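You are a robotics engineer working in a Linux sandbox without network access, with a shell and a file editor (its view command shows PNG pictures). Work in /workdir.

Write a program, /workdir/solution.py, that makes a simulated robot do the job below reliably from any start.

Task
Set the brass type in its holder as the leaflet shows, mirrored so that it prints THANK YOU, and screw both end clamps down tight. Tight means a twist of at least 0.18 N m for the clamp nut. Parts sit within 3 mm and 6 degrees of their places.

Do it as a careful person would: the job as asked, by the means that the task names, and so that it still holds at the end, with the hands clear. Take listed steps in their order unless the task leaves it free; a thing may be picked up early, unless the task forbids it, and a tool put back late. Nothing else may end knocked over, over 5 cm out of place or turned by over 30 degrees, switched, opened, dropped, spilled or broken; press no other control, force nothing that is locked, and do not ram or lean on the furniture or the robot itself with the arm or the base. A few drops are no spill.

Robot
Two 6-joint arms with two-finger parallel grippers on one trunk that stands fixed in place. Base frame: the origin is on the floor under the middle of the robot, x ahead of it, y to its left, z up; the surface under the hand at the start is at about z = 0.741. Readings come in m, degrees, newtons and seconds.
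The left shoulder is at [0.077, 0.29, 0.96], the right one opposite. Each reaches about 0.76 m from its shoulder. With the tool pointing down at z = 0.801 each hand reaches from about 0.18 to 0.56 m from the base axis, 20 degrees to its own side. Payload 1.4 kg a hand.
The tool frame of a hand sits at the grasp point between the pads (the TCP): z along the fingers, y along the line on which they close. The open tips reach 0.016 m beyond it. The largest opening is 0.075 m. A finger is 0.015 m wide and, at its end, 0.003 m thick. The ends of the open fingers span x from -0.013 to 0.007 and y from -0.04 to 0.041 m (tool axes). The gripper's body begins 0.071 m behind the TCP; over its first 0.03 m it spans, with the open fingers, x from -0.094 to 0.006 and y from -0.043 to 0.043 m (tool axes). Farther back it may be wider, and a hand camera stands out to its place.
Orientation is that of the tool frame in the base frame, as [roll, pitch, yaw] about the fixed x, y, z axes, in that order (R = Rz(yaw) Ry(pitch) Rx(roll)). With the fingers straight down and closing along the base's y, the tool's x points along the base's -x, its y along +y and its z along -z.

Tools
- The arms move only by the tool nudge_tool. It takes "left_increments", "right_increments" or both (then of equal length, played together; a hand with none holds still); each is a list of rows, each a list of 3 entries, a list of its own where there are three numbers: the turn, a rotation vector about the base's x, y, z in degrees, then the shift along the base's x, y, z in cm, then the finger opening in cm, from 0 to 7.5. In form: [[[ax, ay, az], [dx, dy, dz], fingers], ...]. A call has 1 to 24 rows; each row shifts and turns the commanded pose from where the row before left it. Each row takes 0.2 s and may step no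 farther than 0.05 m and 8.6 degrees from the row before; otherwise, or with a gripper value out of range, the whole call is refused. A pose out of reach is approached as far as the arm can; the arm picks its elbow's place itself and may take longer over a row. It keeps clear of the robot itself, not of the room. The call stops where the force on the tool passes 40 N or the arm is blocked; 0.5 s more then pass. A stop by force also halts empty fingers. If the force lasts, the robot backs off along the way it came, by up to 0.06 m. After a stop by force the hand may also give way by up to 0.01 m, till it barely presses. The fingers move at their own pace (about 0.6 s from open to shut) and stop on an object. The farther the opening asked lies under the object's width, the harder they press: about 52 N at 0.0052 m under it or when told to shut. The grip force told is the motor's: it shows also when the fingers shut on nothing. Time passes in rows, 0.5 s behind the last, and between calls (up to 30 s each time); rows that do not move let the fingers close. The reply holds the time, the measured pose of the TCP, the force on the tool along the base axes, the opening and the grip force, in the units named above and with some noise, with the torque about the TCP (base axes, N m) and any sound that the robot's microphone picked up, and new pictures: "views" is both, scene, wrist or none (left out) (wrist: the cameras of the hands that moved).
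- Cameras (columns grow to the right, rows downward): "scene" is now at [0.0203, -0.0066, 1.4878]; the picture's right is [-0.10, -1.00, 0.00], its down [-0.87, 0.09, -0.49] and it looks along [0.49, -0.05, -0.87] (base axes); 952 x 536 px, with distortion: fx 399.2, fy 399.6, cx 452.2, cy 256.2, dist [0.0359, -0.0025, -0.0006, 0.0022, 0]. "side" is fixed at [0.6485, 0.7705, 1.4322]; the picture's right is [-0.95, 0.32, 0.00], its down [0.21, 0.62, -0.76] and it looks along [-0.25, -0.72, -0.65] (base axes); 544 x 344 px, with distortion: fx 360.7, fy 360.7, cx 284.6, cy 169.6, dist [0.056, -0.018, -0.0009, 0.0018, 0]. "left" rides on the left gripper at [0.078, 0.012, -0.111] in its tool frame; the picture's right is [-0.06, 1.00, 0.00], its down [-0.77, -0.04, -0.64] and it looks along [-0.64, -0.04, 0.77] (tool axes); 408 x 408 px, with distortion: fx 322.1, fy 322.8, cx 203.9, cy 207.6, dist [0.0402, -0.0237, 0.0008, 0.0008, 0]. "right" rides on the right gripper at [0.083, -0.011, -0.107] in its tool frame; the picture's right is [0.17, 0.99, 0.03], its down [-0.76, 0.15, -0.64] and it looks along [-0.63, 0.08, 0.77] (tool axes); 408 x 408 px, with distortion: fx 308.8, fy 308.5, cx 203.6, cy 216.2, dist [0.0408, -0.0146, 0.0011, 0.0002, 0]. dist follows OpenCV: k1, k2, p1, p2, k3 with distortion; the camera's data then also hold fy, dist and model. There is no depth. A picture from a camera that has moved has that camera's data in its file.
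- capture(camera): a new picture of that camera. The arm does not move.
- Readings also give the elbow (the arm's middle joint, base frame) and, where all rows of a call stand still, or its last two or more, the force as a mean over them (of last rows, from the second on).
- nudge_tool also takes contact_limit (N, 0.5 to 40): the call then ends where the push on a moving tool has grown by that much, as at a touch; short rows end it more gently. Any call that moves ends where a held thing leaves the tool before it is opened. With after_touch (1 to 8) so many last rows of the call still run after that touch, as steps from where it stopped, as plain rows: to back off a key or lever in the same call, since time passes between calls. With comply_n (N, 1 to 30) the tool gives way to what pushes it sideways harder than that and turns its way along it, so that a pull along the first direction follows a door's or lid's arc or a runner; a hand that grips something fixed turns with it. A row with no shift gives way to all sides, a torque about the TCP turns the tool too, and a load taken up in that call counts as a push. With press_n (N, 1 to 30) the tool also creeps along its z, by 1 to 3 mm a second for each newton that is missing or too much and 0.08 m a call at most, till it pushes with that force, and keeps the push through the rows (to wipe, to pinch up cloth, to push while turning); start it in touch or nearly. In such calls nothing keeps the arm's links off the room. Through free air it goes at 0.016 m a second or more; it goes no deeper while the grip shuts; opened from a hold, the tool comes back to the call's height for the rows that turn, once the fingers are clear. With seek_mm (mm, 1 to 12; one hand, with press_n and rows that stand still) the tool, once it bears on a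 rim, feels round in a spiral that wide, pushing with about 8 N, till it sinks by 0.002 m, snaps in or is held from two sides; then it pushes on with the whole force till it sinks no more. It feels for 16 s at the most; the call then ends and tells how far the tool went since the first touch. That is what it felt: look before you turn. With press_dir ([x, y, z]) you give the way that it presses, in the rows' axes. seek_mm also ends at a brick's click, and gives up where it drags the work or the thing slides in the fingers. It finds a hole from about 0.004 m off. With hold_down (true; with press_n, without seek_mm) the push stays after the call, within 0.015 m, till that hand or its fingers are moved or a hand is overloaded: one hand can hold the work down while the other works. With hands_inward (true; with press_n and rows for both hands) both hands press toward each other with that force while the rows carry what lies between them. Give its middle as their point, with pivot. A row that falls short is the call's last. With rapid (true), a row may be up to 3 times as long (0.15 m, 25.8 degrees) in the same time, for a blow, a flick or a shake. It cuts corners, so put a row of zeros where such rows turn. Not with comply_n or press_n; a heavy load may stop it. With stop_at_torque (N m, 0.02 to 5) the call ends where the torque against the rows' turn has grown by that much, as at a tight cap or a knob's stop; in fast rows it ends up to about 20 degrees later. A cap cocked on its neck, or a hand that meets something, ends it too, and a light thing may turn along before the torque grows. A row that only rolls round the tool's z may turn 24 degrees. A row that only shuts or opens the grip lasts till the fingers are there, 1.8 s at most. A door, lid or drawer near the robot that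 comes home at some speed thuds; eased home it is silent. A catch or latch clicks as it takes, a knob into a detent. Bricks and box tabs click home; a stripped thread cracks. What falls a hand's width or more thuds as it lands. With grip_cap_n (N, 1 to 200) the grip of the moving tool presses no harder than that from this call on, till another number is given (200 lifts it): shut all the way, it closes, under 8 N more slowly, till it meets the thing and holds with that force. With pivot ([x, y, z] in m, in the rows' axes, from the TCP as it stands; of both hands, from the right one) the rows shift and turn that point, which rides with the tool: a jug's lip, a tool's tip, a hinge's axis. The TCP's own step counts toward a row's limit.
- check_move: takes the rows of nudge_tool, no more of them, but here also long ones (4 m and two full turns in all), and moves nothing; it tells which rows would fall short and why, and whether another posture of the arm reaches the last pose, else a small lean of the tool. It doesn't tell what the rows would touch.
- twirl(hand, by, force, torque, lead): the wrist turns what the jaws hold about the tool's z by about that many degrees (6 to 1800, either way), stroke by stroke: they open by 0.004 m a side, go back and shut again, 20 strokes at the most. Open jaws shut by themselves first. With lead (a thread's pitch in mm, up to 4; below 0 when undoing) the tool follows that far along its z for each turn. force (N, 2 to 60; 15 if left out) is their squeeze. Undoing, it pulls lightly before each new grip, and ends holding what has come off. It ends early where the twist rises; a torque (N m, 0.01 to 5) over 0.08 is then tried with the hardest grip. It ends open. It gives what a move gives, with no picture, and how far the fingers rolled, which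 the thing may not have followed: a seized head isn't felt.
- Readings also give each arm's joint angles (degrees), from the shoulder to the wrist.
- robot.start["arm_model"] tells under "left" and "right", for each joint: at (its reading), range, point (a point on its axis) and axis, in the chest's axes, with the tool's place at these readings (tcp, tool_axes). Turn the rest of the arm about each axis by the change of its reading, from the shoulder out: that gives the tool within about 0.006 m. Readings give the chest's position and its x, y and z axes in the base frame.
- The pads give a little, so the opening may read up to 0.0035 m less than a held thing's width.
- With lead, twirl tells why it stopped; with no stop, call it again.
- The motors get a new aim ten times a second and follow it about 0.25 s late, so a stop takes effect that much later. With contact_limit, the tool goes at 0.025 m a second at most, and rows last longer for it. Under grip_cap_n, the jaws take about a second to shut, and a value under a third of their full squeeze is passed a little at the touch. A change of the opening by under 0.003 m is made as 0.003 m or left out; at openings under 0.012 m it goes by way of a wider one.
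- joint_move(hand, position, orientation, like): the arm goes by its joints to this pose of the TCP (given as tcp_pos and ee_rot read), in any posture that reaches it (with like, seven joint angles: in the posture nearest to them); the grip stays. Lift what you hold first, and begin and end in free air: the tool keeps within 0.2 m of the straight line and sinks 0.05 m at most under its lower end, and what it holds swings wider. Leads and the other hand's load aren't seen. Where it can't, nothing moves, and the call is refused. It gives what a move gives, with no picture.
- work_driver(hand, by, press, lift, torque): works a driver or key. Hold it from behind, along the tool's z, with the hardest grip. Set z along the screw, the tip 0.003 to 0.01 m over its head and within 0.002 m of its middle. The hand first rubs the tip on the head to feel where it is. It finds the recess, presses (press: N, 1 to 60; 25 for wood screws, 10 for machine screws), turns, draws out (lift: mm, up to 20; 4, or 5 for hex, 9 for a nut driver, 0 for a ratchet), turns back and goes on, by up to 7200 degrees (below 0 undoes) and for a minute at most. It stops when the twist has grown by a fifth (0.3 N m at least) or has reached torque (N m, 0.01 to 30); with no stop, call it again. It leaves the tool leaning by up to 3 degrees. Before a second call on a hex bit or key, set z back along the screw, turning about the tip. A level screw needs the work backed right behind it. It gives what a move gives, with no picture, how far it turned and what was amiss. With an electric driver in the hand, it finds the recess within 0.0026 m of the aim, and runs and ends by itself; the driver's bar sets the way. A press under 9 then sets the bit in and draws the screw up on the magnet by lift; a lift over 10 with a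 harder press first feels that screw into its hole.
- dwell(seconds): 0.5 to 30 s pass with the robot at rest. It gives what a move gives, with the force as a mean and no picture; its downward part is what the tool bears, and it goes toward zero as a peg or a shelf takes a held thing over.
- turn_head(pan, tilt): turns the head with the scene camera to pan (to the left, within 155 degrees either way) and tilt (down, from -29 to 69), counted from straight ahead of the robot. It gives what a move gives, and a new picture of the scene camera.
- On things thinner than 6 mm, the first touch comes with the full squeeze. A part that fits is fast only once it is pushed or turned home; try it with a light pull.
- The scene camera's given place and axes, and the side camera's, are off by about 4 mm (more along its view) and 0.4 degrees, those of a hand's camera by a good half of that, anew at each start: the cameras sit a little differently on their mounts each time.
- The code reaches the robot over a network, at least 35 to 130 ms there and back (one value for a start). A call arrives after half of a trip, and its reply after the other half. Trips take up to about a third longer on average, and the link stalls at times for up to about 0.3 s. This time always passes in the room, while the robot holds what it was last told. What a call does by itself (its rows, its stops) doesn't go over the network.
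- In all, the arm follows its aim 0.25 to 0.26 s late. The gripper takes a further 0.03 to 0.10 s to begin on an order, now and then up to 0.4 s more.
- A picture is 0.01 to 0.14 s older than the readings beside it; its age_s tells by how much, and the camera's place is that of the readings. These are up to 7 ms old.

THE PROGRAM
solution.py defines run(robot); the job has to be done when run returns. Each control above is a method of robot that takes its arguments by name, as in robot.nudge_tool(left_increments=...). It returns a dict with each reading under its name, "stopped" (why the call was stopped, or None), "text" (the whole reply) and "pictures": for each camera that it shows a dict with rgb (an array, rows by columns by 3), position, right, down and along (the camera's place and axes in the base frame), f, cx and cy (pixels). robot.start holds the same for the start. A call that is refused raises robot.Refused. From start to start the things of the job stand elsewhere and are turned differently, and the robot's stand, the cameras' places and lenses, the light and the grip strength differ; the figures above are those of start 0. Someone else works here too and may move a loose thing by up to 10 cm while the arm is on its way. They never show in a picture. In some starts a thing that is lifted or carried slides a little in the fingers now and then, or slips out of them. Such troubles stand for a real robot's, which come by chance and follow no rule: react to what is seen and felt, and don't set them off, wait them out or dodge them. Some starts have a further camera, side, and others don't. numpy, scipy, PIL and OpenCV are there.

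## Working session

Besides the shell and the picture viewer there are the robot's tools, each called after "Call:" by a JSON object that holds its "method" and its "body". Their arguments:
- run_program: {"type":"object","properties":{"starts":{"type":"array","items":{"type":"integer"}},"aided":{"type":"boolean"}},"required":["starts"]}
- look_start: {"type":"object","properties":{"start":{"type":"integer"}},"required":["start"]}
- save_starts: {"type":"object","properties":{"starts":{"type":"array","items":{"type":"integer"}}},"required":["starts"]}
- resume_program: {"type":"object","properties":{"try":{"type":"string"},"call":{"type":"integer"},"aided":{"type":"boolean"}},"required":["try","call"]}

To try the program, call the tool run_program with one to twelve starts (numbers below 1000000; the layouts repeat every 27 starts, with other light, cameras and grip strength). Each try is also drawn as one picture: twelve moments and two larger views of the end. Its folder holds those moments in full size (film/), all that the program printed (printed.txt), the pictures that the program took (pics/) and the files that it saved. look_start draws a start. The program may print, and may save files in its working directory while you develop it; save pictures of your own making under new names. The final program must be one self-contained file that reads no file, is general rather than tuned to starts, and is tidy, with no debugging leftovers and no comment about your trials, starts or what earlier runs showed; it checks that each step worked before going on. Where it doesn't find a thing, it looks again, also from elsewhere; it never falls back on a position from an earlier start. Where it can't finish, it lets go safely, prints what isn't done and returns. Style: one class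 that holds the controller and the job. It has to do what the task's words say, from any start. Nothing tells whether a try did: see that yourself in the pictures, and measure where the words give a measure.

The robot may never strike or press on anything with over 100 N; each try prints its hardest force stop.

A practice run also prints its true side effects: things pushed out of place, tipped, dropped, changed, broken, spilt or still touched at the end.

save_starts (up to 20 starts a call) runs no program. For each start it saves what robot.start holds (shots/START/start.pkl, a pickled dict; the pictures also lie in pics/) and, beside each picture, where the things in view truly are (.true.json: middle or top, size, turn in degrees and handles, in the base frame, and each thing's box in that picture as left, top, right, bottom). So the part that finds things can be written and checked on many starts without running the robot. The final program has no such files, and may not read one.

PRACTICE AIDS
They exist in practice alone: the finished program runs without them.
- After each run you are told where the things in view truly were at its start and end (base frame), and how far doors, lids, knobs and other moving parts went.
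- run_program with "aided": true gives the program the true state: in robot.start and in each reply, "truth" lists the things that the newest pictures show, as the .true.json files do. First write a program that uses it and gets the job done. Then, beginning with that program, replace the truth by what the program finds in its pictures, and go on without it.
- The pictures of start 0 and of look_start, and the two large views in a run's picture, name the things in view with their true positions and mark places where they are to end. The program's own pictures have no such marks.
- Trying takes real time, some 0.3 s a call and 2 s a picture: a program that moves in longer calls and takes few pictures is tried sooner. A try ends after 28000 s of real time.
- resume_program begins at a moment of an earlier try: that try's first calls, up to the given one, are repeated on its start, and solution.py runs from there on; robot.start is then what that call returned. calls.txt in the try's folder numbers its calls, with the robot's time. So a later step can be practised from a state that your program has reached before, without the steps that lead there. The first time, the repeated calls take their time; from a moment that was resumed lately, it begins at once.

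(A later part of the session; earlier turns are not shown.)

```bash
cd /workdir; sed -n 940,1100p runs/042_start39/notes.txt | cut -c1-170
```

```text
[999]      lower [1.5 0.7 4.6] [-0.4 -0.9  0.4 -0.7 -0.9  0.4]
[1000]      lower [ 1.9 -1.  10.6] [-0.4 -1.   0.8 -0.9 -0.6  0.3]
[1001]      lower [ 1.8 -0.7 10.2] [-0.4 -0.9  1.  -1.  -0.1  0.4]
[1002]      lower [-0.4 -0.4  6. ] [-0.4 -0.8  0.  -0.4  0.1  0.3]
[1003]      lower [0.4 0.1 6. ] [-0.4 -0.7  0.1 -0.4  0.   0.3]
[1004]      lower [0.9 0.2 5.9] [-0.4 -0.7  0.4 -0.6  0.   0.3]
[1005]      lower [0.5 0.1 3.8] [-0.4 -0.9  0.8 -0.8  0.   0.4]
[1006]      lower [-0.5 -0.   1.3] [-0.4 -0.8  0.3 -0.5  0.   0.4]
[1007]      lower [0.5 0.1 1.6] [-0.4 -0.7  0.4 -0.6  0.   0.4]
[1008]      lower [-0.4  0.  -0.5] [-0.4 -0.6  0.1 -0.5  0.   0.3]
[1008]      lower [-0.7  1.5  0.5] [-0.4 -0.6  0.1 -0.5  0.   0.3]
[1009]      lower [0.  1.3 0.6] [-0.4 -0.6  0.  -0.3 -0.5  0.3]
[1009]      lower [-0.1  1.7 26.1] [-0.4 -0.6  0.  -0.3 -0.5  0.3]
[1010]      lower [-0.4  1.4 25.7] [-0.4 -0.5  0.1 -0.5 -0.8  0.3]
[1011]      lower [ 0.7  0.8 27.2] [-0.4 -0.3  0.3 -0.7 -0.9  0.2]
[1012]      lower [ 0.7  0.9 26.9] [-0.4 -0.3  0.6 -1.  -1.1  0.1]
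[1013]      lower [ 1.3 -0.5 25.6] [-0.4 -0.5  1.  -1.1 -0.9  0.2]
[1014]      lower [ 0.2 -0.3 23.6] [-0.4 -0.3  0.5 -0.7 -0.6  0.1]
[1015]      lower [ 0.7 -0.2 22.5] [-0.4 -0.3  0.6 -0.7 -0.6  0.1]
[1016]      lower [-0.4 -0.3 19.4] [-0.4 -0.5  0.5 -0.6 -0.5  0.1]
[1017]      lower [-0.5 -0.3 19.2] [-0.4 -0.3  0.4 -0.8 -0.5  0.2]
[1018]      lower [-0.  -0.3 19.1] [-0.4 -0.1  0.3 -0.8 -0.4  0.1]
[1019]      lower [-0.  -0.3 19. ] [-0.4 -0.   0.4 -1.  -0.4  0.1]
[1020]   touched down [-0.6 -0.8 12.1 -0.6  1.3  0.4]
[1024]     fit grip 0.94 50 [ 0.1 -0.   0.2 -0.   0.6 -0.1]
[1024]     fit holder 0.93 91 [-0.3  0.2 -1.7 -0.4 -0.3  0.2]
[1026]     fit grip 0.90 50 [-0.2 -0.  -0.3 -0.   1.1  0. ]
[1026]     fit holder 0.91 92 [ 0.5 -0.1  0.2 -0.7 -0.  -0.3]
[1026]   over [ 2.6  0.7 28.1  0.3  0.6 -0. ]
[1026]      lower [-0.5 -0.8  3.1] [-0.4  0.5  0.9 -1.   0.  -0.4]
[1027]      lower [-0.5 -0.6  3.2] [-0.3  0.6  0.9 -1.1  0.2 -0.4]
[1028]      lower [-0.8 -0.5  2.7] [-0.3  0.7  1.  -1.4  0.3 -0.3]
[1029]      lower [-0.5 -0.1  3. ] [-0.3  1.   0.8 -1.4  0.3 -0.4]
[1030]      lower [-0.6 -0.5  2.7] [-0.3  1.3  0.5 -1.4  0.4 -0.4]
[1031]      lower [-0.6 -0.1  8. ] [-0.3  1.4  0.5 -1.5  0.4 -0.4]
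[1032]      lower [-0.5 -0.5  7.9] [-0.3  1.6  0.4 -1.6  0.5 -0.3]
[1033]      lower [-0.4 -0.5  7.8] [-0.3  1.8  0.4 -1.8  0.6 -0.3]
[1034]      lower [-0.4 -0.2  7.7] [-0.3  1.8  0.8 -2.2  0.6 -0.4]
[1035]      lower [-0.2 -0.2  7.6] [-0.3  1.8  0.9 -2.5  0.6 -0.3]
[1036]      lower [-0.4  1.3  8.3] [-0.3  1.9  1.1 -2.7  0.6 -0.3]
[1037]      lower [1.  0.  7.7] [-0.3  2.1  0.7 -2.2  0.5 -0.3]
[1038]      lower [1.  0.4 7.7] [-0.3  2.   1.3 -2.6  0.4 -0.4]
[1039]      lower [1.2 0.2 7.3] [-0.3  2.   1.4 -2.7  0.4 -0.3]
[1040]      lower [1.2 0.6 6.3] [-0.3  2.1  1.5 -2.6  0.3 -0.4]
[1041]      lower [1.7 0.3 5.2] [-0.3  2.1  1.5 -2.4  0.3 -0.3]
[1042]      lower [1.3 0.  4.5] [-0.2  2.2  1.4 -2.3  0.5 -0.3]
[1043]      lower [1.5 0.1 3.8] [-0.2  2.3  1.5 -2.3  0.5 -0.3]
[1044]      lower [1.4 0.4 3.4] [-0.2  2.4  1.5 -2.3  0.4 -0.3]
[1045]      lower [1.7 0.4 3.5] [-0.2  2.5  1.5 -2.2  0.3 -0.3]
[1046]      lower [1.5 0.  3.2] [-0.2  2.4  2.  -2.6  0.4 -0.3]
[1047]      lower [ 1.6  0.5 28.5] [-0.2  2.4  2.3 -2.8  0.3 -0.3]
[1048]      lower [ 1.6  0.7 28.5] [-0.2  2.6  2.3 -2.7  0.  -0.3]
[1049]      lower [ 1.8  0.7 28.4] [-0.2  2.6  2.5 -2.8 -0.1 -0.4]
[1050]      lower [ 1.9  0.8 28.3] [-0.2  3.1  1.9 -2.4 -0.3 -0.4]
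[1051]      lower [ 1.4  0.6 27.9] [-0.2  3.   2.3 -2.7 -0.4 -0.3]
[1052]   touched down [-0.  -1.9 21.1  0.1  1.4  0.1]
[1053] SETBACK row 1 steps farther than a row can; nothing moved
[1053] CHECKPOINT advance clamp
[1056] SETBACK row 1 steps farther than a row can; nothing moved
[1056] CHECKPOINT advance clamp
[1058] SETBACK row 1 steps farther than a row can; nothing moved
[1058] CHECKPOINT advance clamp
[1060] STOPPED stopped in row 3 (left hand): the force on the tool passed its limit at 40 N (the readings are from after the stop); the commanded pose is now the measured
[1060] SETBACK stopped in row 3 (left hand): the force on the tool passed its limit at 40 N (the readings are from after the stop); the commanded pose is now the measured
[1060] CHECKPOINT advance clamp
[1065]     fit grip 0.98 50 [-0.2  0.   1.6  0.3  0.7  0.3]
[1065]    SLID [-0.2  0.   1.6  0.3  0.7  0.3]
[1066]      lower [-1.6  0.5 11.3] [ 0.5  0.9  0.8 -1.6  0.4  0.2]
[1067]      lower [-1.5  0.3 11.1] [ 0.5  1.1  0.8 -2.   0.   0.1]
[1068]      lower [-1.5  0.3 11. ] [ 0.5  1.4  0.9 -2.4  0.   0.1]
[1069]      lower [-1.5  0.3 10.8] [ 0.5  1.6  0.9 -2.8  0.   0.1]
[1070]      lower [-1.5  0.1 10.5] [ 0.5  1.8  0.9 -3.2  0.  -0. ]
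[1071]   touched down [ 0.2  1.4  3.3  0.3 -0.   0.1]
[1075]     fit track clamp 0.57 84 [-0.  -3.  -2.5  0.5 -0.2  1.7]
[1078]     fit holder 1.00 72 [-1.9 -2.2 -2.1  0.2  0.3  0. ]
[1078]    recognise [378.6 200.3] [('clamp', 0.84, 0.97)]
[1078]     fit recognise clamp 0.97 108 [0. 0. 0. 0. 0. 0.]
[1078] MOVE clamp left 180.0 22.0 0.0 True 1.0
[1081]     fit track clamp 0.98 84 [-2.2  2.4 -2.9  0.4  0.7 -0.4]
[1083]     fit track clamp 1.00 84 [ 0.9  0.8 -0.   0.1 -0.1  0.1]
[1083]      lower [-0.1 -0.5  7.4] [ 0.5  0.9  0.2 -0.3 -0.3 -0.4]
[1084]      lower [-0.8 -0.7  4.8] [ 0.5  0.6  0.3 -0.4  0.2 -0.4]
[1085]      lower [-1.9 -0.6  2.6] [ 0.5  0.5  0.3 -0.6  0.2 -0.4]
[1086]      lower [-2.1 -0.6  1.3] [ 0.5  0.6  0.2 -0.7  0.4 -0.3]
[1087]      lower [-0.4  0.1  1.2] [ 0.4  0.5  0.3 -0.6  0.1 -0.4]
[1088]      lower [-0.5  0.2 -0.1] [ 0.4  0.6  0.2 -0.6  0.1 -0.4]
[1088]   grasp error [ 0.2 -0.4  0.   0.1  0.2  0.1]
[1089]   width 19.9 20.7
[1090]     fit grip 0.96 50 [-1.6  0.1 -1.3  0.1  0.7  0.6]
[1090]   moved by closing [ 0.4  0.4 -0.   0.   0.  -0.3]
[1094]     fit grip 0.88 50 [ 0.1 -0.   0.6  0.1  1.8 -0.1]
[1094]    SLID [ 0.1 -0.   0.6  0.1  1.8 -0.1]
[1094]     fit holder 0.98 92 [ 0.7  0.  -1.3 -0.4 -0.3  0.3]
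[1096]     fit grip 0.94 50 [ 0.1 -0.   0.1  0.   0.2 -0. ]
[1096]     fit holder 0.91 94 [-0.7  0.3  0.5 -0.7 -0.  -0.1]
[1096]   over [ 3.6  5.8 22.9  1.3 -0.3  0. ]
[1096]      lower [-6.   0.2 -2.1] [ 0.6  0.4  0.1 -1.   0.4  0.6]
[1097]      lower [-1.7  0.5 -2.3] [ 0.5  0.5 -0.1 -0.3  0.3  0.4]
[1098]      lower [-1.4 -0.2 -2.5] [ 0.5  0.4 -0.  -0.4 -0.1  0.3]
[1099]      lower [-1.5 -0.3 -2.6] [ 0.5  0.4 -0.1 -0.5 -0.1  0.3]
[1100]      lower [-1.4 -0.3 -3.6] [ 0.5  0.3 -0.1 -0.5 -0.1  0.3]
[1101]      lower [ 0.6 -0.3  2.8] [ 0.5  0.2  0.3 -0.6 -0.   0.4]
[1102]      lower [-0.3 -0.5  0.7] [ 0.5  0.2  0.3 -0.7  0.   0.3]
[1102]      lower [-0.7  1.   1.7] [ 0.5  0.2  0.3 -0.7  0.   0.3]
[1103]      lower [ 0.1  0.8 -0.3] [ 0.4  0.3 -0.2 -0.2 -0.5  0.3]
[1103]      lower [-0.   1.3 25.2] [ 0.4  0.3 -0.2 -0.2 -0.5  0.3]
[1104]      lower [-0.2  0.6 24.9] [ 0.4  0.5 -0.4 -0.2 -0.6  0.3]
[1105]      lower [ 0.2  0.6 25. ] [ 0.4  0.5  0.1 -0.6 -0.7  0.4]
[1106]      lower [ 0.8  0.4 25. ] [ 0.4  0.7 -0.  -0.5 -0.8  0.3]
[1107]      lower [ 1.4  0.2 25.1] [ 0.4  0.6  0.6 -0.9 -0.9  0.3]
[1108]      lower [ 0.3 -1.  22.3] [ 0.4  0.5  0.3 -0.6 -0.5  0.3]
[1109]      lower [ 0.2 -1.  21.8] [ 0.4  0.6  0.4 -0.8 -0.   0.3]
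[1110]      lower [ 0.5 -0.4 20.5] [ 0.3  0.5  0.5 -0.9 -0.1  0.4]
[1111]      lower [-0.1 -0.7 18.6] [ 0.3  0.5  0.5 -0.9  0.   0.4]
[1112]      lower [ 0.7 -0.7 18.5] [ 0.3  0.6  0.5 -0.9  0.1  0.4]
[1113]      lower [-0.2 -0.8 16.1] [ 0.3  0.4  0.6 -1.   0.3  0.4]
[1114]      lower [-0.5 -0.  13.1] [ 0.3  0.6 -0.1 -0.3  0.2  0.1]
[1115]      lower [-0.7 -0.1 12.5] [ 0.3  0.7 -0.2 -0.4  0.2  0.1]
[1116]      lower [-0.6  0.  12.5] [ 0.3  1.1 -0.5 -0.3  0.2  0. ]
[1117]      lower [-0.4 -0.   9.6] [ 0.3  0.9 -0.5 -0.3  0.2  0.1]
[1118]      lower [0.1 0.1 8.4] [ 0.3  0.9 -0.6 -0.1  0.2  0.1]
[1119]      lower [-0.1 -0.   7.9] [ 0.3  0.9 -0.3 -0.5  0.3  0.1]
[1120]      lower [0.1 0.1 7.7] [ 0.3  1.1 -0.4 -0.4  0.2  0.1]
[1121]      lower [0.1 0.1 7.6] [ 0.3  1.2 -0.3 -0.7  0.2  0.1]
[1122]   touched down [ 0.  -0.2  0.5 -0.1  0.1  0.3]
[1126]     fit holder 0.97 163 [ 0.6  0.  -0.  -0.4 -0.2  0.1]
[1126]     fit track clamp 0.87 67 [-1.3  0.3 -2.6 -0.5 -0.2  0.5]
[1126] SITS clamp [0.1 0.1 0.  0.  0.  0.8]
[1126] CHECKPOINT advance nut
[1126] MOVE nut left 315.0 22.0 0.0 True 2.1
[1130]     fit track nut 1.00 48 [ 0.3 -0.6  0.9  0.1  0.2 -0. ]
[1132]     fit track nut 1.00 48 [ 0.   0.1  0.5 -0.   0.2  0. ]
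[1132]      lower [-1.6 -0.8  5.3] [ 0.4  0.6  0.4 -0.7 -0.6  0.4]
[1133]      lower [-2.1 -1.3  4. ] [ 0.3  0.5  0.5 -1.2 -0.1  0.5]
[1134]      lower [ 1.6 -1.1  3.9] [ 0.3  0.6  0.6 -0.7  0.1  0.2]
[1135]      lower [ 1.7 -1.   3.3] [ 0.3  0.8  0.5 -0.5  0.3  0.2]
[1136]      lower [ 0.6 -0.8  1.8] [ 0.3  0.8  0.6 -0.7  0.5  0.2]
[1137]      lower [-0.3 -0.2 -0.3] [ 0.3  0.7  0.5 -0.6  0.4  0.2]
[1137]   grasp error [ 0.  -0.4  0.3 -0.1  0.3 -0.2]
[1138]   width 24.6 25.4
[1139]     fit grip 1.00 34 [-0.3  0.3  0.2 -0.1  0.5  0. ]
[1139]   moved by closing [-0.   0.1 -0.   0.1 -0.1  0. ]
[1140] STOPPED stopped in row 6 (left hand): the held thing left the tool; the commanded pose is now the measured one
[1140] SETBACK stopped in row 6 (left hand): the held thing left the tool; the commanded pose is now the measured one
[1140] CHECKPOINT advance nut
[1149]    recognise [490. 376.] [('nut', 0.9, 1.0)]
[1149]     fit recognise nut 1.00 48 [0. 0. 0. 0. 0. 0.]
[1152] MOVE nut left 315.0 22.0 0.0 True 2.1
[1155]     fit track nut 1.00 48 [ 0.4 -1.5  0.6 -0.   0.3 -0. ]
[1157]     fit track nut 1.00 48 [-0.3  0.1  0.4 -0.1  0.4  0. ]
[1157]      lower [0.6 0.5 6.9] [0.5 0.9 0.1 0.1 0.3 0.3]
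[1158]      lower [ 0.1 -0.2  6.2] [ 0.4  1.   0.2 -0.2 -0.1  0.3]
[1159]      lower [-0.8 -0.4  4.6] [ 0.4  1.   0.  -0.2 -0.1  0.3]
[1160]      lower [-1.7 -0.6  2.1] [ 0.4  0.9 -0.  -0.3  0.3  0.3]
[1161]      lower [-1.8  0.4  0.8] [ 0.4  0.9  0.  -0.6  0.1  0.3]
[1162]      lower [-2.4  0.1 -0.4] [ 0.3  0.7  0.1 -0.8 -0.2  0.3]
[1163]      lower [-0.  -0.3 -0.2] [ 0.3  0.7  0.1 -0.5 -0.1  0.3]
[1163]   grasp error [-0.2 -0.3  0.3 -0.1  0.1 -0.1]
[1164]   width 24.6 25.4
[1165]     fit grip 1.00 34 [-0.2  0.2  0.8  0.1  0.4  0. ]
[1165]   moved by closing [ 0.6 -0.7 -0.   0.1 -0.1  0. ]
```

```bash
cd /workdir; grep -n "did not go on" runs/042_start61/notes.txt; n=$(grep -n "did not go on" runs/042_start61/notes.txt | head -1 | cut -d: -f1); head -$((n+60)) runs/042_start61/notes.txt | grep -v "lower" | tail -130 | cut -c1-170; sed -n 1,40p src/20_shapes.py
```

```text
299:[297] SETBACK the clamp did not go on to its stud
[44]     fit recognise T 0.87 91 [0. 0. 0. 0. 0. 0.]
[46]     fit holder 0.98 87 [-0.9  0.7 -1.3 -0.5  0.4 -0. ]
[46]    recognise [568. 248.] [('K', 1.03, 0.97), ('U (toppled, 0)', 0.77, 0.85), ('U (toppled, 2)', 0.76, 0.85), ('K (toppled, 2)', 0.76, 0.84), ('heart (toppled, 0)', 0
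[46]     fit recognise K 0.97 92 [0. 0. 0. 0. 0. 0.]
[48]     fit holder 0.98 37 [-0.6 -3.1 -1.   0.2  0.3  0.2]
[48]    recognise [380. 272.] [('heart', 1.06, 0.89), ('U (toppled, 0)', 0.74, 0.71), ('U (toppled, 2)', 0.75, 0.91), ('heart (toppled, 0)', 0.76, 0.9), ('heart (toppled,
[48]     fit recognise heart 0.89 98 [0. 0. 0. 0. 0. 0.]
[50]     fit holder 0.85 42 [ 0.   0.3 -0.6 -0.1  0.   0.3]
[50]    recognise [526. 330.] [('U', 1.05, 0.85), ('U (toppled, 0)', 0.76, 0.86), ('U (toppled, 1)', 0.76, 0.85), ('U (toppled, 2)', 0.73, 0.81)]
[50]     fit recognise U 0.85 99 [0. 0. 0. 0. 0. 0.]
[52]    recognise [406. 380.] [('nut', 0.93, 0.98)]
[52]     fit recognise nut 0.98 48 [0. 0. 0. 0. 0. 0.]
[55] MOVE N right 270.0 47.0 -7.0 False 10.53
[58]     fit search N 0.85 111 [-0.7 -2.1  0.7  2.6 -0.   0.5]
[60]     fit search N 0.68 111 [ 1.  -4.2 -1.6 -1.6 -1.1  2.8]
[60]     fit track N 0.70 111 [ 0.7 -1.4 -1.1 -0.9 -1.3  1.6]
[63]   grasp error [ 0.2 -1.3  0.4  0.4 -0.   0.6]
[64]   width 16.5 17.6
[65]     fit grip 0.73 61 [-0.   1.6  1.8 -2.1 -0.3  0.1]
[65]   moved by closing [-1.7 -0.  -0.  -0.  -0.1 -0.8]
[71]     fit grip 0.88 61 [ 0.1 -0.4  0.  -1.  -0.2  0.2]
[77]   touched down [-1.1 -1.8  0.4 -0.6  0.3 -0. ]
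[81]     fit track N 0.88 111 [ 0.5  1.9  3.4 -0.  -0.7  1.7]
[81] CHECKPOINT gather 
[81] MOVE clamp right 330.0 47.0 -7.0 False 18.15
[85]     fit search clamp 0.98 108 [10.6  3.6  7.   0.4 -0.3  0.5]
[87]     fit search clamp 0.95 108 [-0.2  0.6  2.7  0.2  0.2 -0.5]
[88]   grasp error [ 1.1 -0.6 -0.9 -0.2 -0.7 -0.3]
[89]   width 19.6 20.7
[90]     fit grip 0.74 69 [ 7.6 -0.   0.5 -0.5 -0.3 -0.5]
[90]   moved by closing [  7.7  -6.4   0.   -0.1   0.  -29.6]
[95]     fit grip 0.87 68 [ 1.2  0.  -0.1 -0.  -0.2 -0.2]
[95]     fit holder 0.66 152 [ 0.4  0.2 -2.1 -0.8 -0.  -0. ]
[101]   touched down [ 2.1  0.7 -1.6  0.1 -0.8  0. ]
[105]     fit holder 0.68 153 [-0.9  0.2 -2.7 -1.3 -0.2  0. ]
[105]     fit track clamp 0.90 73 [ 2.7 -0.6 -0.7 -1.1 -0.6 -1.1]
[105] CHECKPOINT gather 
[105] CHECKPOINT advance clamp
[105] MOVE clamp left 0.0 47.0 0.0 True 7.58
[111]     fit track clamp 0.79 99 [-2.6  0.7 -0.4 -0.1  0.   0.9]
[113]     fit track clamp 0.81 95 [-2.   1.1  1.   0.4  0.3 -1.4]
[117]   grasp error [-0.5 -0.7  0.3 -0.6  0.2 -0.6]
[118]   width 19.8 20.7
[119]     fit grip 0.87 78 [ 0.3  0.   0.1  0.1 -0.3  0. ]
[119]   moved by closing [ 0.5 -0.2  0.   0.2 -0.   0.7]
[124]     fit grip 0.88 81 [ 1.1 -0.3 -0.7 -0.2 -6.8 -0.2]
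[124]    SLID [ 1.1 -0.3 -0.7 -0.2 -6.8 -0.2]
[124]     fit holder 0.92 92 [ 3.1  1.5  1.6 -0.3  0.1 -0.5]
[126]     fit grip 0.86 79 [ 0.4 -0.2 -0.2 -0.3 -0.  -0.2]
[126]     fit holder 0.95 85 [ 0.8  1.   3.2  0.1  0.3 -0.2]
[126]   over [-2.  -3.5 21.1 -0.9  0.5  0.2]
[135]   touched down [ 0.5  0.9  9.   0.5  0.5 -0. ]
[139]     fit grip 0.84 79 [ 0.5 -0.2 -0.1 -0.2 -0.3 -0.2]
[139]     fit holder 0.90 83 [ 2.1  0.7  2.2 -0.1  0.1 -0.2]
[141]     fit grip 0.89 81 [-0.3 -0.1  0.1 -0.3  0.1 -0.5]
[141]     fit holder 0.98 86 [ 0.   0.7  0.6  0.3  0.2 -0.1]
[141]   over [-3.3 -6.7 17.5 -1.6  0.7  0. ]
[155]   touched down [ 0.   0.2  7.7 -0.1  0.4  0.3]
[159]     fit grip 0.88 78 [ 0.3 -0.2  0.  -0.4 -0.4 -0.2]
[159]     fit holder 0.92 83 [ 0.6  1.2  1.1 -0.   0.4 -0.2]
[161]     fit grip 0.83 78 [ 0.4 -0.2  0.1 -0.3 -0.7 -0.1]
[161]     fit holder 0.99 87 [ 0.8 -0.5  0.2  0.1  0.2 -0.2]
[161]   over [-5.2 -5.1 16.1 -1.4  0.8  0.1]
[173]   touched down [ 0.6  0.4 14.5 -0.2  0.   0.2]
[177]     fit grip 0.81 78 [ 0.3 -0.2  0.5 -0.3 -1.1 -0.1]
[177]     fit holder 0.92 83 [ 1.   0.2  1.  -0.2  0.2 -0.1]
[179]     fit grip 0.79 78 [ 0.5 -0.2  0.4 -0.2 -1.1 -0. ]
[179]     fit holder 0.98 82 [ 0.1 -0.6  0.4  0.2  0.2 -0.1]
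[179]   over [-0.8 -4.3 21.3 -0.5  0.   0. ]
[189]   touched down [ 1.1  2.  22.5  1.3 -0.7  0.1]
[193]     fit grip 0.83 78 [ 0.4 -0.2  0.4 -0.2 -1.1 -0.1]
[193]     fit holder 0.93 82 [ 1.  -0.3  0.9 -0.3  0.3 -0.2]
[195]     fit grip 0.82 78 [ 0.6 -0.2  0.4 -0.2 -1.2 -0. ]
[195]    SLID [ 0.6 -0.2  0.4 -0.2 -1.2 -0. ]
[195]     fit holder 0.92 80 [-0.1  1.2  0.5  0.2  0.4 -0.2]
[195]   over [-1.5 -1.8 26.2 -0.5 -1.   0. ]
[206]   touched down [ 0.4  0.2 16.9 -0.1 -0.9  0.2]
[210]     fit grip 0.87 78 [-0.1 -0.1  0.3 -0.1  0.2 -0.1]
[210]     fit holder 0.84 85 [ 1.8 -1.2  0.1 -0.2  0.2 -0.3]
[212]     fit grip 0.83 78 [-0.  -0.1  0.3 -0.1  0.3 -0.1]
[212]     fit holder 0.98 84 [-1.   0.1  0.1  0.1  0.2 -0. ]
[212]   over [-4.4 -3.9 22.3 -0.3 -0.1 -0. ]
[225]   touched down [ 0.4  1.3 20.4  1.2 -0.3  0.1]
[229]     fit grip 0.86 78 [-0.1 -0.1  0.3 -0.1  0.2 -0.1]
[229]     fit holder 0.91 83 [ 1.  -0.2  0.6 -0.2  0.3 -0.2]
[231]     fit grip 0.83 78 [-0.  -0.1  0.3 -0.1  0.2 -0.1]
[231]     fit holder 0.98 82 [ 0.6  0.7  1.6  0.4  0.2 -0.1]
[231]   over [ 0.4 -4.3 20.8 -0.3 -0.1 -0. ]
[243]   touched down [ 0.8  1.  22.   1.  -0.7  0.1]
[247]     fit grip 0.88 78 [-0.2 -0.1  0.3 -0.2  0.3 -0.3]
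[247]     fit holder 0.93 75 [ 1.1 -0.8 -0.3 -0.   0.5 -0.3]
[249]     fit grip 0.86 78 [ 0.  -0.1  0.2 -0.2  0.2 -0.2]
[249]     fit holder 0.93 78 [-0.4  0.6  0.1  0.1  0.3 -0.1]
[249]   over [-2.6  0.2 26.7  0.6 -0.3  0.1]
[262]   touched down [ 2.   0.3 15.9  1.  -1.  -0.3]
[266]     fit grip 0.87 77 [-0.2 -0.1  0.3 -0.2  0.3 -0.3]
[266]     fit holder 0.88 85 [-0.3  0.2  0.3 -0.1  0.2  0. ]
[268]     fit grip 0.88 78 [-0.1 -0.1  0.3 -0.2  0.3 -0.2]
[268]     fit holder 0.93 76 [-0.5  1.   0.2  0.   0.1 -0. ]
[268]   over [-2.5 -0.1 28.8  0.5 -0.5  0.2]
[281]   touched down [ 2.2  2.1 16.4  1.1 -0.9  0. ]
[285]     fit grip 0.85 78 [-0.1 -0.1  0.3 -0.1  0.3 -0.2]
[285]     fit holder 0.88 80 [ 0.7 -1.8 -0.3 -0.4  0.1 -0.1]
[287]     fit grip 0.85 78 [-0.  -0.1  0.3 -0.2  0.3 -0.2]
[287]     fit holder 0.96 76 [-0.4  1.2  0.6  0.4  0.2 -0.1]
[287]   over [-0.5 -3.1 26.6  0.  -0.4 -0.1]
[297]   touched down [ 0.4  1.  17.5  1.1 -0.7  0.1]
[297] SETBACK the clamp did not go on to its stud
[297] CHECKPOINT advance clamp
[301]     fit grip 0.85 78 [-0.3 -0.   0.4 -0.   0.2 -0.1]
[307]   touched down [ 3.2  2.4  2.4  0.6 -1.   0.3]
[311]     fit track clamp 0.83 108 [ 4.1 -0.1  1.2  0.4 -0.8  0.1]
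[311] MOVE clamp right 180.0 36.0 0.0 True 6.18
[317]     fit track clamp 0.92 108 [-5.5  0.2 -2.2  0.7  0.5 -0.5]
[319]     fit track clamp 0.94 108 [-3.2 -1.1 -1.4  0.4  0.4 -0.3]
[325]   grasp error [ 0.6  1.   0.7 -0.4 -0.3  0.1]
[326]   width 19.8 20.7
[327]     fit grip 0.95 57 [-2.1 -0.3 -0.6  0.   0.4 -0.3]
[327]   moved by closing [-1.1  0.   0.  -0.  -0.   0.1]
[331]     fit grip 0.93 57 [-0.5 -0.1 -0.2 -0.1 -0.1 -0. ]
[331]     fit holder 1.00 151 [-1.5  0.9  1.5 -0.5  0.1  0.3]
[333]     fit grip 0.91 57 [-0.7 -0.  -0.2  0.  -0.  -0.2]
[333]     fit holder 0.95 157 [ 0.8  0.7 -0.4 -0.4 -0.  -0.1]
[333]   over [ 1.6 -0.5 24.9 -0.1 -0.2 -0.4]
[344]   touched down [-0.4 -0.4 10.3  0.2 -0.8 -0.1]
[348]     fit grip 0.96 57 [-0.4 -0.  -0.1 -0.1 -0.2 -0. ]
[348]     fit holder 0.96 157 [-1.7  0.2  2.6 -0.2  0.1  0.3]
[350]     fit grip 0.93 57 [-0.7 -0.1 -0.2 -0.  -0.1 -0.2]
[350]     fit holder 0.97 153 [ 0.7 -0.5 -1.6 -0.4 -0.1  0.1]
[350]   over [ 1.2  2.  28.1  0.7 -0.1 -0.1]

# ---------------------------------------------------------------- the parts, the holder and the hand

ROW = ("T", "H", "A", "N", "K", "heart", "Y", "O", "U")
TYPE_WIDTH = {name: width * MM for name, width in zip(ROW, (15.5, 17.0, 18.2, 17.6, 16.5, 21.0, 17.6, 18.9, 17.1))}
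TYPE_DEPTH, TYPE_BODY, TYPE_HEIGHT = 21.0 * MM, 21.1 * MM, 22.6 * MM
REVERSIBLE = ("H", "N", "O")
# A type that has toppled is a plain block, which is narrow along its axis 0, 1 or 2.
TOPPLED = {f"{name} (toppled, {axis})": Record(rolled=f"{name} (toppled, {(axis - 1) % 3})",
                                               size=np.roll([TYPE_WIDTH[name], TYPE_DEPTH, TYPE_DEPTH], axis))
           for name in ROW for axis in range(3)}
UPTURNED, STRAY = "nut (upturned)", "fallen part"
ROUND = ("nut", UPTURNED, STRAY)
# Outlines of the mirrored faces in mm, with the raised metal to the left of the line.
GLYPHS = {
    "T": [[(6.6, 8.2), (-6.6, 8.2), (-6.6, 4.4), (-1.9, 4.4), (-1.9, -8.2), (1.9, -8.2), (1.9, 4.4), (6.6, 4.4)]],
    "H": [[(-7.2, -8.2), (-3.4, -8.2), (-3.4, -1.9), (3.4, -1.9), (3.4, -8.2), (7.2, -8.2), (7.2, 8.2),
           (3.4, 8.2), (3.4, 1.9), (-3.4, 1.9), (-3.4, 8.2), (-7.2, 8.2)]],
    "A": [[(1.9, 8.2), (-1.9, 8.2), (-7.8, -8.2), (-3.9, -8.2), (-2.6, -4.4), (2.6, -4.4), (3.9, -8.2), (7.8, -8.2)],
          [(0, 2.9), (1.5, -1.3), (-1.5, -1.3)]],
    "N": [[(-7.3, -8.2), (-3.5, -8.2), (3.5, 2.2), (3.5, -8.2), (7.3, -8.2), (7.3, 8.2), (3.5, 8.2),
           (-3.5, -2.2), (-3.5, 8.2), (-7.3, 8.2)]],
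    "K": [[(2.8, 8.2), (2.8, 1.8), (-2.4, 8.2), (-7, 8.2), (-1.3, 1.2), (-7, -8.2), (-2.7, -8.2), (1.6, -0.9),
           (2.8, -2.2), (2.8, -8.2), (6.6, -8.2), (6.6, 8.2)]],
    "heart": [[(0, -8.2)] + arc(4.5, 3.1, 4.7, -42, 163, 9) + arc(-4.5, 3.1, 4.7, 17, 222, 9)[1:]],
    "Y": [[(-1.9, -1.5), (-1.9, -8.2), (1.9, -8.2), (1.9, -1.5), (7.7, 8.2), (3.4, 8.2), (0, 2.2), (-3.4, 8.2),
           (-7.7, 8.2)]],
    "O": [arc(0, 0, 8.2), arc(0, 0, 4.3)[::-1]],
    "U": [[(-3.5, 8.2), (-7.3, 8.2)] + arc(0, -0.9, 7.3, 180, 360, 10) + [(7.3, 8.2), (3.5, 8.2)]
          + arc(0, -0.9, 3.5, 360, 180, 7)],
}
CLAMP_NOSE, CLAMP_TAIL, CLAMP_WIDTH, CLAMP_HEIGHT, CLAMP_HOLE = 37.7 * MM, 12.9 * MM, 20.7 * MM, 10.8 * MM, 3.6 * MM
CLAMP_MIDDLE = (CLAMP_TAIL - CLAMP_NOSE) / 2
NUT_RADIUS, NUT_HEIGHT, NUT_HOLE, NUT_RIM, NUT_COLLAR = 12.7 * MM, 12 * MM, 3.0 * MM, 9 * MM, 7.8 * MM
NUT_BOX = corners((-NUT_RADIUS, NUT_RADIUS), (-NUT_RADIUS, NUT_RADIUS), (0, NUT_HEIGHT))
PLATE_END, PLATE_SIDE, PLATE_THICKNESS = 144.2 * MM, 31.35 * MM, 10.8 * MM
RAIL_END, RAIL_INSIDE, RAIL_OUTSIDE, RAIL_HEIGHT = 93.2 * MM, 11.7 * MM, 15.9 * MM, 8.8 * MM
STRIPE_END, STRIPE_INSIDE, STRIPE_HEIGHT = 29.9 * MM, 23.9 * MM, 1.2 * MM
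TAB_END, TAB_SIDE, TAB_HEIGHT = 166.8 * MM, 12.0 * MM, 3.6 * MM
# The plate's rim is bevelled, so the parts stand this far above the edges that show.
```

```bash
cd /workdir; cat src/64_look.py src/66_plan.py src/90_run.py
```

```text
    # ------------------------------------------------------------ looking

    def look(self, arm):
        """A new picture of the hand's camera; while the fingers are empty they tell where the camera sits."""
        view = make_view(self.call("capture", camera=arm.hand)["pictures"][arm.hand])
        if arm.mount is None:
            arm.mount = inverse(view.pose) @ arm.reading
        if arm.held is None and np.trace(arm.mount_spread[:3, :3]) > (0.2 * MM) ** 2:
            fit = fit_shape(view, finger_shape(arm.width), arm.mount, arm.mount_spread)
            self.say("    mount", round(fit.share, 2), between(arm.mount, fit.pose) * U6)
            if fit.share > 0.6:
                arm.mount = fit.pose
                arm.mount_spread = np.linalg.inv(np.linalg.inv(arm.mount_spread) + blunted(fit, 0.2 * MM, 0.5 * DEG))
        view.arm, view.blockers = arm, hand_solids(arm.mount, arm.width)
        view.slots, view.camera = arm.slots, lambda mean: self.tool(arm, mean) @ inverse(arm.mount)
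        return view

    def look_with_head(self, direction):
        for arm in self.arms:
            self.park(arm)
        view = make_view(self.call("turn_head", pan=direction[0], tilt=direction[1])["pictures"]["scene"])
        view.direction = direction
        view.slots, view.camera = self.head_slots, lambda mean: view.pose @ screw(mean[self.head_slots])
        return view

    def sight(self, view, slots, place):
        """How a thing's pose in the camera's frame follows from the unknowns, and which of them matter."""
        return lambda mean: inverse(view.camera(mean)) @ place(mean), np.r_[view.slots, self.bench_slot, slots]

    def screens(self, view, but=None):
        """The solids of the parts, in the camera's frame."""
        places = [(part, self.place_of(part)) for part in self.lying() if part.name]
        places += [(arm.held, self.tool(arm) @ arm.grip) for arm in self.arms if arm.held]
        local = inverse(view.camera(self.belief.mean))
        return [(local @ place, SHAPES[part.name].solids[0]) for part, place in places if part is not but]

    def see_holder(self, view):
        """Ties the camera to the holder; if that shows clearly where it was not expected, the arm has given way."""
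        predict, slots = self.sight(view, self.holder_slots, self.holder)
        (guess, spread), screens = foresee(self.belief, predict, slots), self.screens(view)
        if in_sight(view, apply(guess, HOLDER.edges[:, :3]), screens).sum() < 40:
            return False
        fit = fit_holder(view, guess, spread, screens)
        self.note("holder", fit, guess, view)
        sighting = (predict, slots, fit.pose, blunted(fit, 0.15 * MM, 0.15 * DEG))
        if fit.share > 0.6 and assimilate(self.belief, *sighting):
            return True
        if fit.share < 0.8 or view.arm is None:
            return False
        doubt_unknowns(self.belief, view.slots[PLAY], 4 * PLAY_SIZE)
        doubt_unknowns(self.belief, view.slots[STRETCH], ARM_SIGMA[STRETCH])
        return assimilate(self.belief, *sighting)

    def accept(self, view, part, fit):
        predict, slots = self.sight(view, part.slots, lambda mean: self.place_of(part, mean))
        turn = np.array([2, 2, 1e4 if part.name in ROUND else 0.5]) * DEG
        return fit.share > 0.6 and assimilate(self.belief, predict, slots, fit.pose, blunted(fit, 0.2 * MM, turn, 0.008))

    def track(self, view, part):
        """Refines the place of a part that should be just where it was."""
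        guess, spread = foresee(self.belief, *self.sight(view, part.slots, lambda mean: self.place_of(part, mean)))
        screens = self.screens(view, part)
        screens += [(inverse(view.camera(self.belief.mean)) @ self.holder(), planes) for planes in HOLDER.solids[1:]]
        fit = fit_shape(view, SHAPES[part.name], guess, spread + ROUGH / 4, screens)
        self.note("track " + part.name, fit, guess, view)
        return self.accept(view, part, fit)

    def search(self, view, part):
        """Looks for a part all round its place, and lays what is amiss to the part rather than to the arm."""
        camera, place, offsets = view.camera(self.belief.mean), self.place_of(part), (-8 * MM, 0, 8 * MM)
        fit = max((fit_shape(view, SHAPES[part.name], inverse(camera) @ shifted(place, shift), ROUGH)
                   for shift in corners(offsets, offsets, (0,))), key=lambda fit: fit.share)
        self.note("search " + part.name, fit, inverse(camera) @ place, view)
        if fit.share < 0.72:
            return False
        self.relocate(part.slots, place, 12 * MM, 5 * DEG, 4 * MM)
        return self.accept(view, part, fit)

    def spot(self, arm, part):
        """Looks at a part that the hand is about to touch; a stretched arm is less sure of where it is."""
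        view = self.look(arm)
        if part.name == STRAY:
            self.see_holder(view)
            return True
        if arm.joints[2] < STRETCHED:
            return self.search(view, part) or self.track(view, part)
        return self.track(view, part) or self.search(view, part)

    def recognise(self, view, part, names):
        """Looks for a part near its place, however it is turned, and gives it the name that fits it best."""
        camera = view.camera(self.belief.mean)
        middle = inverse(camera) @ pose(self.middle_of(part))
        found = suggestions(view, middle, 16 * MM, names)
        fits = [(fit_shape(view, SHAPES[name], guess, ROUGH), score, name) for score, name, guess in found]
        self.say("   recognise", self.place_of(part)[:2, 3] * 1e3, [(n, round(s, 2), round(f.share, 2)) for f, s, n in fits])
        fits = [entry for entry in fits if entry[0].share > 0.62]
        if not fits:
            return False
        fit, _, name = max(fits, key=lambda entry: entry[0].share / 2 + entry[1])
        if name in TOPPLED and part.name in TOPPLED and self.track(view, part):
            return True
        place = camera @ fit.pose
        if any(other.name and other is not part and np.linalg.norm((self.place_of(other) - place)[:3, 3]) < 10 * MM
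               for other in self.lying()):
            return False
        part.name = name
        self.relocate(part.slots, place, 20 * MM, 10 * DEG)
        self.note("recognise " + name, fit, fit.pose, view)
        return self.accept(view, part, fit)

    def see_grip(self, arm, view):
        """Checks how the held part sits; it has slid if it is clearly neither as first seen nor as it then stood."""
        axes, outline = np.kron(np.eye(2), arm.grip[:3, :3]), SHAPES[arm.held.name]
        fit = fit_shape(view, outline, arm.looks[0], axes.T @ np.diag(GRIP_SIGMA ** 2) @ axes)
        self.note("grip", fit, arm.looks[0], view)
        now, *before = (project(view, apply(place, outline.box[1::2])) for place in (fit.pose, *arm.looks))
        if fit.share > 0.6 and np.linalg.norm(now - before, axis=2).mean(1).min() > 1:
            slide = max((inverse(place) @ fit.pose for place in arm.looks), key=np.trace)
            self.say("   SLID", between(np.eye(4), slide) * U6)
            arm.grip, arm.looks = arm.grip @ slide, arm.looks @ slide

    def learn_grip(self, arm, part):
        """Sees how a part that still stands on its ground sits in the closed fingers."""
        place, outline = self.place_of(part), SHAPES[part.name]
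        arm.held, arm.grip = part, squeezed(part.name, inverse(self.tool(arm)) @ place)
        axes, view, top = np.kron(np.eye(2), arm.grip[:3, :3]), self.look(arm), outline.box[1, 2] * EZ
        fit = fit_shape(view, outline, arm.mount @ arm.grip, 4 * axes.T @ np.diag(GRIP_SIGMA ** 2) @ axes)
        self.note("grip", fit, arm.mount @ arm.grip, view)
        arm.grip = shifted(arm.grip, apply(inverse(arm.mount) @ fit.pose, top) - apply(arm.grip, top))
        arm.looks = np.array([fit.pose, arm.mount @ arm.grip])
        self.ground(arm, place[2, 3])

    def ground(self, arm, height):
        """Moves the held part's estimate along the line of sight, where pictures tell little, to a known height."""
        place = self.tool(arm) @ arm.grip
        sight = apply(place, SHAPES[arm.held.name].box[1, 2] * EZ) - (self.tool(arm) @ inverse(arm.mount))[:3, 3]
        sight[2] = min(sight[2], -0.7 * np.linalg.norm(sight[:2]))
        arm.grip = inverse(self.tool(arm)) @ shifted(place, sight / sight[2] * (height - place[2, 3]))

    def vantages(self, arm, point):
        """Poses from which the hand's camera sees a point of the bench well, the best first."""
        bearing, reach = polar_of(arm.chain, pose((max(point[0], STAND_FRONT + 0.1), point[1], 0)))[:2]
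        for heading in np.array([0, 45, -45]) * DEG:
            for back, lean in itertools.product((0, 0.03, 0.06, 0.1), np.array([0, 15, 28, 40]) * DEG):
                tool = polar_pose(arm.chain, bearing, max(reach, 0.24) - back, self.bench() + TRAVEL_HEIGHT, heading, lean)
                joints = self.joints_for(arm, tool)
                if freedom(arm.chain, joints) > 6 * DEG and self.headroom(arm, tool, joints) > 25 * MM:
                    yield tool
                    break

    def views(self, part):
        """Pictures of a part by the nearer hand's camera, from one side after another."""
        point = self.place_of(part)[:3, 3]
        arm = self.arms[int(point[1] < 0)]
        self.use(arm)
        for tool in self.vantages(arm, point):
            self.travel(arm, tool, 50 * MM)
            view = self.look(arm)
            self.see_holder(view)
            yield view

    def inspect(self, part):
        """Looks for a part that may have moved a little; one that is not found is forgotten."""
        found = any(self.recognise(view, part, [part.name]) or self.track(view, part) for view in self.views(part))
        if not found:
            self.forget(part)
        return found

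    def identify(self, part):
        """Finds out what a thing is; it has toppled if it is a blank block from every side."""
        kinds = [kind_of(part.name)] if part.name else self.missing()
        names = {*STOCK, UPTURNED, *(name for name in TOPPLED if kind_of(name) in kinds)}
        for view in self.views(part):
            if self.recognise(view, part, names) and part.name not in TOPPLED:
                return

    def chart(self, view):
        """A map from a picture of the head, with the cells that the holder, the known parts and big things cover."""
        camera = view.camera(self.belief.mean)
        bench, eye = bench_map(view, camera, self.bench() + PLATE_THICKNESS), camera[:3, 3]
        bodies = [apply(self.holder(), corners((-length, length), (-width, width), (-PLATE_THICKNESS, top)))
                  for _, _, length, width, _, top in PLANS["holder"][:2]]
        holder = np.max([silhouette(bench, eye, body) for body in bodies], 0)
        bench.holder, bench.parts = cv2.dilate(holder, disc(3 * MM)) > 0, 0 * holder
        for part in self.lying():
            cells = silhouette(bench, eye, apply(self.place_of(part), SHAPES[part.name or "nut"].box))
            if bench.odd[cells > 0].mean() < 0.15:
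                self.forget(part)
            else:
                bench.parts |= cells
        bench.big, tall = tall_things(bench, holder | bench.parts)
        if self.room is None:
            self.room = MAP_STEP * cv2.distanceTransform(1 - tall * (bench.points[..., 0] > 0.56), cv2.DIST_L2, 5)
        return bench

    def find_holder(self):
        for direction in HEAD_DIRECTIONS:
            view = self.look_with_head(direction)
            guess = guess_holder(bench_map(view, view.pose, self.bench() + PLATE_THICKNESS))
            if guess is not None:
                self.relocate(self.holder_slots, guess, 8 * MM, 3 * DEG)
                if self.see_holder(view):
                    self.first_view = view
                    self.chart(view)
                    return
        raise Setback("the holder was not found")

    def calibrate(self, arm):
        """Learns where the arm truly is by looking at the holder from several sides."""
        self.use(arm)
        self.look(arm)
        seen = 0
        for along, height, heading in ((0.06, 0.15, 0), (0.1, 0.12, 60), (0, 0.1, -50), (0.08, 0.09, -70), (0.1, 0.13, 20)):
            bearing, reach = polar_of(arm.chain, self.holder() @ pose(-arm.side * along * EX))[:2]
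            lean = np.interp(reach, (0.42, 0.52), (0, 22 * DEG))
            self.travel(arm, polar_pose(arm.chain, bearing, min(reach, 0.5), self.bench() + height, arm.side * heading * DEG, lean), 50 * MM)
            seen += self.see_holder(self.look(arm))
            if seen == 3:
                return
        raise Setback(f"the {arm.hand} hand's camera did not find the holder")

    def missing(self):
        """The names of the parts that are not known to be there, unless those that have fallen over make up for them."""
        names = [part.name for part in self.parts if part.name]
        absent = list((Counter(STOCK) - Counter(names)).elements())
        return absent if len(absent) > sum(name not in STOCK for name in names) else []

    def survey(self):
        """Finds the parts that are missing: the head shows where something lies, and a hand's camera what it is."""
        self.parts = [part for part in self.parts if part.name]
        for radius, direction in itertools.product((0.47, 0.8), HEAD_DIRECTIONS):
            bench = self.chart(self.look_with_head(direction))
            places = [place for place in loose_things(bench, bench.odd * ~bench.holder)
                      if np.linalg.norm(place - self.holder()[:3, 3]) < radius]
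            places.sort(key=lambda place: (place[1] > 0, abs(place[1])))
            strangers = [self.add_part(None, place) for place in places]
            for part in strangers:
                known = [ground_plan(other.name, self.place_of(other)) for other in self.lying() if other.name]
                if not self.missing() or any(gap_to(plan, self.middle_of(part)[None]) < 4 * MM for plan in known):
                    self.forget(part)
                else:
                    self.identify(part)
            if not self.missing() and not any(part.name for part in strangers):
                return

    # ------------------------------------------------------------ planning

    def effort(self, arm, tool, lean):
        """How awkward a pose of the tool is for the arm; endless if it cannot get there and up again."""
        joints = self.joints_for(arm, tool)
        spare = freedom(arm.chain, joints)
        if spare < 3 * DEG or freedom(arm.chain, self.joints_for(arm, self.raised(tool))) < 2 * DEG \
                or self.headroom(arm, tool, joints) < 6 * MM:
            return np.inf
        return (((lean - 15 * DEG) / (15 * DEG)) ** 2 + (max(62 * DEG - joints[2], 0) / (11 * DEG)) ** 2
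                + (max(10 * DEG - spare, 0) / (4 * DEG)) ** 2)

    def elbowroom(self, tool, hand, plan):
        """The distance from the points of a hand to the things of a ground plan; none if they near the bench."""
        points, floor = apply(tool, hand), self.bench()
        height = points[:, 2].min() - floor
        return min(gap_to(plan, points[points[:, 2] < floor + 50 * MM]), height + 3 * MM) if height > 2 * MM else 0.0

    def efforts(self, part, place, headings, offsets, margin):
        """The effort of each grasp of a part in this place, by arm, heading, lean and offset."""
        table, plan = np.full((len(self.arms), len(HEADINGS), len(LEANS), len(offsets)), np.inf), self.obstacles(part)
        plan = plan[np.linalg.norm(plan[:, :2] - place[:2, 3], axis=1) < 0.22 + plan[:, 2]]
        for (a, arm), h, (l, lean) in itertools.product(enumerate(self.arms), np.flatnonzero(headings), enumerate(LEANS)):
            shut, wide = span(part.name, HEADINGS[h]), opening_for(part.name, HEADINGS[h])
            hand = hand_skin(arm.mount, *np.arange(shut, wide + MM, LEEWAY))
            for o, offset in enumerate(offsets):
                tool = place @ grasp_pose(part.name, HEADINGS[h], lean, offset)
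                effort = self.effort(arm, tool, lean) if o == 0 or lean > 45 * DEG else effort
                room = self.elbowroom(tool, hand, plan) if effort < np.inf else 0.0
                if room > margin:
                    table[a, h, l, o] = effort + abs(offset) / (8 * MM) + 1.5 * np.exp((margin - room) / (1.5 * MM))
        return table

    def stages(self, part):
        """Free spots of the bench where a part can be put down to be taken anew."""
        plan, spots = self.obstacles(part), corners(np.arange(0.28, 0.5, 0.02), np.arange(-0.4, 0.41, 0.02), (self.bench(),))
        spots = spots[[gap_to(plan, spot[None]) > (58 if part.name == "clamp" else 42) * MM for spot in spots]]
        return [spots[np.linalg.norm(spots[:, :2] - stage, axis=1).argmin()] for stage in STAGES] if len(spots) else []

    def plan(self, part, goal, at_once=True):
        """The part's next move: to the goal or, if no grasp suits both places, to a spot from which one does."""
        skew = np.abs([heading - squared(part.name, heading) for heading in HEADINGS])
        square = np.round([squared(part.name, heading) / HEADINGS[1] for heading in HEADINGS]).astype(int)
        narrow = np.array([span(part.name, heading) < 0.055 for heading in HEADINGS])
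        across = (np.abs(np.sin(HEADINGS)) < 0.01) | (part.name in ROUND)
        offsets = OFFSETS[:1] if part.name in ROUND else OFFSETS
        taking = 0.4 * self.efforts(part, self.place_of(part), narrow & (skew < 31 * DEG), offsets, 2.5 * MM)
        taking += (skew[:, None, None] / (12 * DEG)) ** 2
        setting = self.efforts(part, goal, across, offsets, 1.2 * MM)
        sweeps = clockwise_room(setting)
        if part.name == "nut":
            setting += (150 * DEG / (sweeps + DEG)) ** 2
        alike = range(0, 24, 1 if part.name in ROUND else 12 if part.name in REVERSIBLE else 24)

        def option(table, place, turn, onward, final):
            total = taking + table[:, (square + turn) % 24]
            a, h, l, o = np.unravel_index(total.argmin(), total.shape)
            return Record(effort=total.min() + onward, arm=self.arms[a], heading=HEADINGS[h], lean=LEANS[l],
                          offset=OFFSETS[o], place=place @ upright(0, HEADINGS[turn]), turn=HEADINGS[turn], final=final,
                          sweep=sweeps[a, (square[h] + turn) % 24, l, o])

        options = [option(setting, goal, turn, 0, True) for turn in alike if at_once]
        if min((choice.effort for choice in options), default=np.inf) > setting.min() + 2.5:
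            for spot in self.stages(part):
                table = 0.4 * self.efforts(part, pose(spot), narrow | True, OFFSETS[:1], 5 * MM)
                for turn in range(24):
                    onward = min((np.roll(table, twin - turn, 1) + setting).min() for twin in alike)
                    options.append(option(table, pose(spot), turn, 2.5 + min(onward, 50), False))
        best = min(options, key=lambda choice: choice.effort, default=None)
        return best if best and best.effort < np.inf else None

    def plan_sweep(self, part):
        """A push with the shut fingers' flank, which reaches farther than a grasp, that brings a part nearer."""
        middle, plan, options = self.middle_of(part), self.obstacles(part), []
        body = apply(self.place_of(part), SHAPES[part.name].box)
        for arm, side, angle, bank in itertools.product(self.arms, (-1, 1), np.arange(40, 121, 10) * DEG, SWEEP_BANKS):
            heading = polar_of(arm.chain, pose(middle))[0] - side * angle
            touch, hand = sweep_pose(body, heading, side * bank), hand_skin(arm.mount, 0)
            way = touch[:3, 0]
            for length in np.arange(-10, 81, 10) * MM:
                tool = shifted(touch, length * way)
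                if self.effort(arm, tool, bank) == np.inf or self.elbowroom(tool, hand, plan) < 5 * MM \
                        or length > 0 and gap_to(plan, body + length * way) < 15 * MM:
                    break
                options.append(Record(gain=self.remoteness(middle) - self.remoteness(middle + length * way), arm=arm,
                                      start=shifted(touch, -10 * MM * way), end=tool, shift=length * way))
        return max((option for option in options if option.gain > 12 * MM), key=lambda option: option.gain, default=None)

    def plan_roll(self, part):
        """A grasp and a place, its own if possible, with room to tip a part over."""
        offset, own = SHAPES[part.name].box[-1, 0] - ROLL_INSET, self.place_of(part)
        grasp, plan, options = grasp_pose(part.name, 0, ROLL_LEAN, offset), self.obstacles(part), []
        places = [(own, heading) for heading in HEADINGS[:None if part.name in ROUND else 1]]
        places += [(upright(spot, yaw), 0) for spot in self.stages(part) for yaw in HEADINGS]
        for arm, (place, heading) in itertools.product(self.arms, places):
            tools = [place @ upright(0, heading) @ tipping(part.name, angle) @ grasp for angle in (0, ROLL_ANGLE)]
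            hand = hand_skin(arm.mount, opening_for(part.name, 0))
            room = min(gap_to(plan, apply(tool, hand)) for tool in tools)
            effort = sum(self.effort(arm, tool, 0) for tool in tools) + 3 * (place is not own) + 10 * MM / max(room, MM)
            if room > 3 * MM and effort < np.inf:
                options.append(Record(effort=effort, arm=arm, heading=heading, lean=ROLL_LEAN, offset=offset,
                                      place=place, final=place is own))
        if not options:
            raise Setback(f"there is no room to roll the {part.name}")
        return min(options, key=lambda option: option.effort)

    def plan_strokes(self, step):
        """The grasp of a nut on its stud from which it can be turned farthest in one stroke."""
        efforts = self.efforts(step.part, self.seat(step), HEADINGS >= 0, OFFSETS[:1], 1.5 * MM)
        sweeps = clockwise_room(np.where(efforts < 25, efforts, np.inf))
        if not sweeps.any():
            raise Setback("there is no room to turn the nut")
        a, h, l, o = np.unravel_index((sweeps - 0.3 * np.abs(LEANS - 15 * DEG)[:, None]).argmax(), sweeps.shape)
        return Record(arm=self.arms[a], heading=HEADINGS[h], lean=LEANS[l], sweep=sweeps[a, h, l, o])


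def run(robot):
    Typesetter(robot).work()
```

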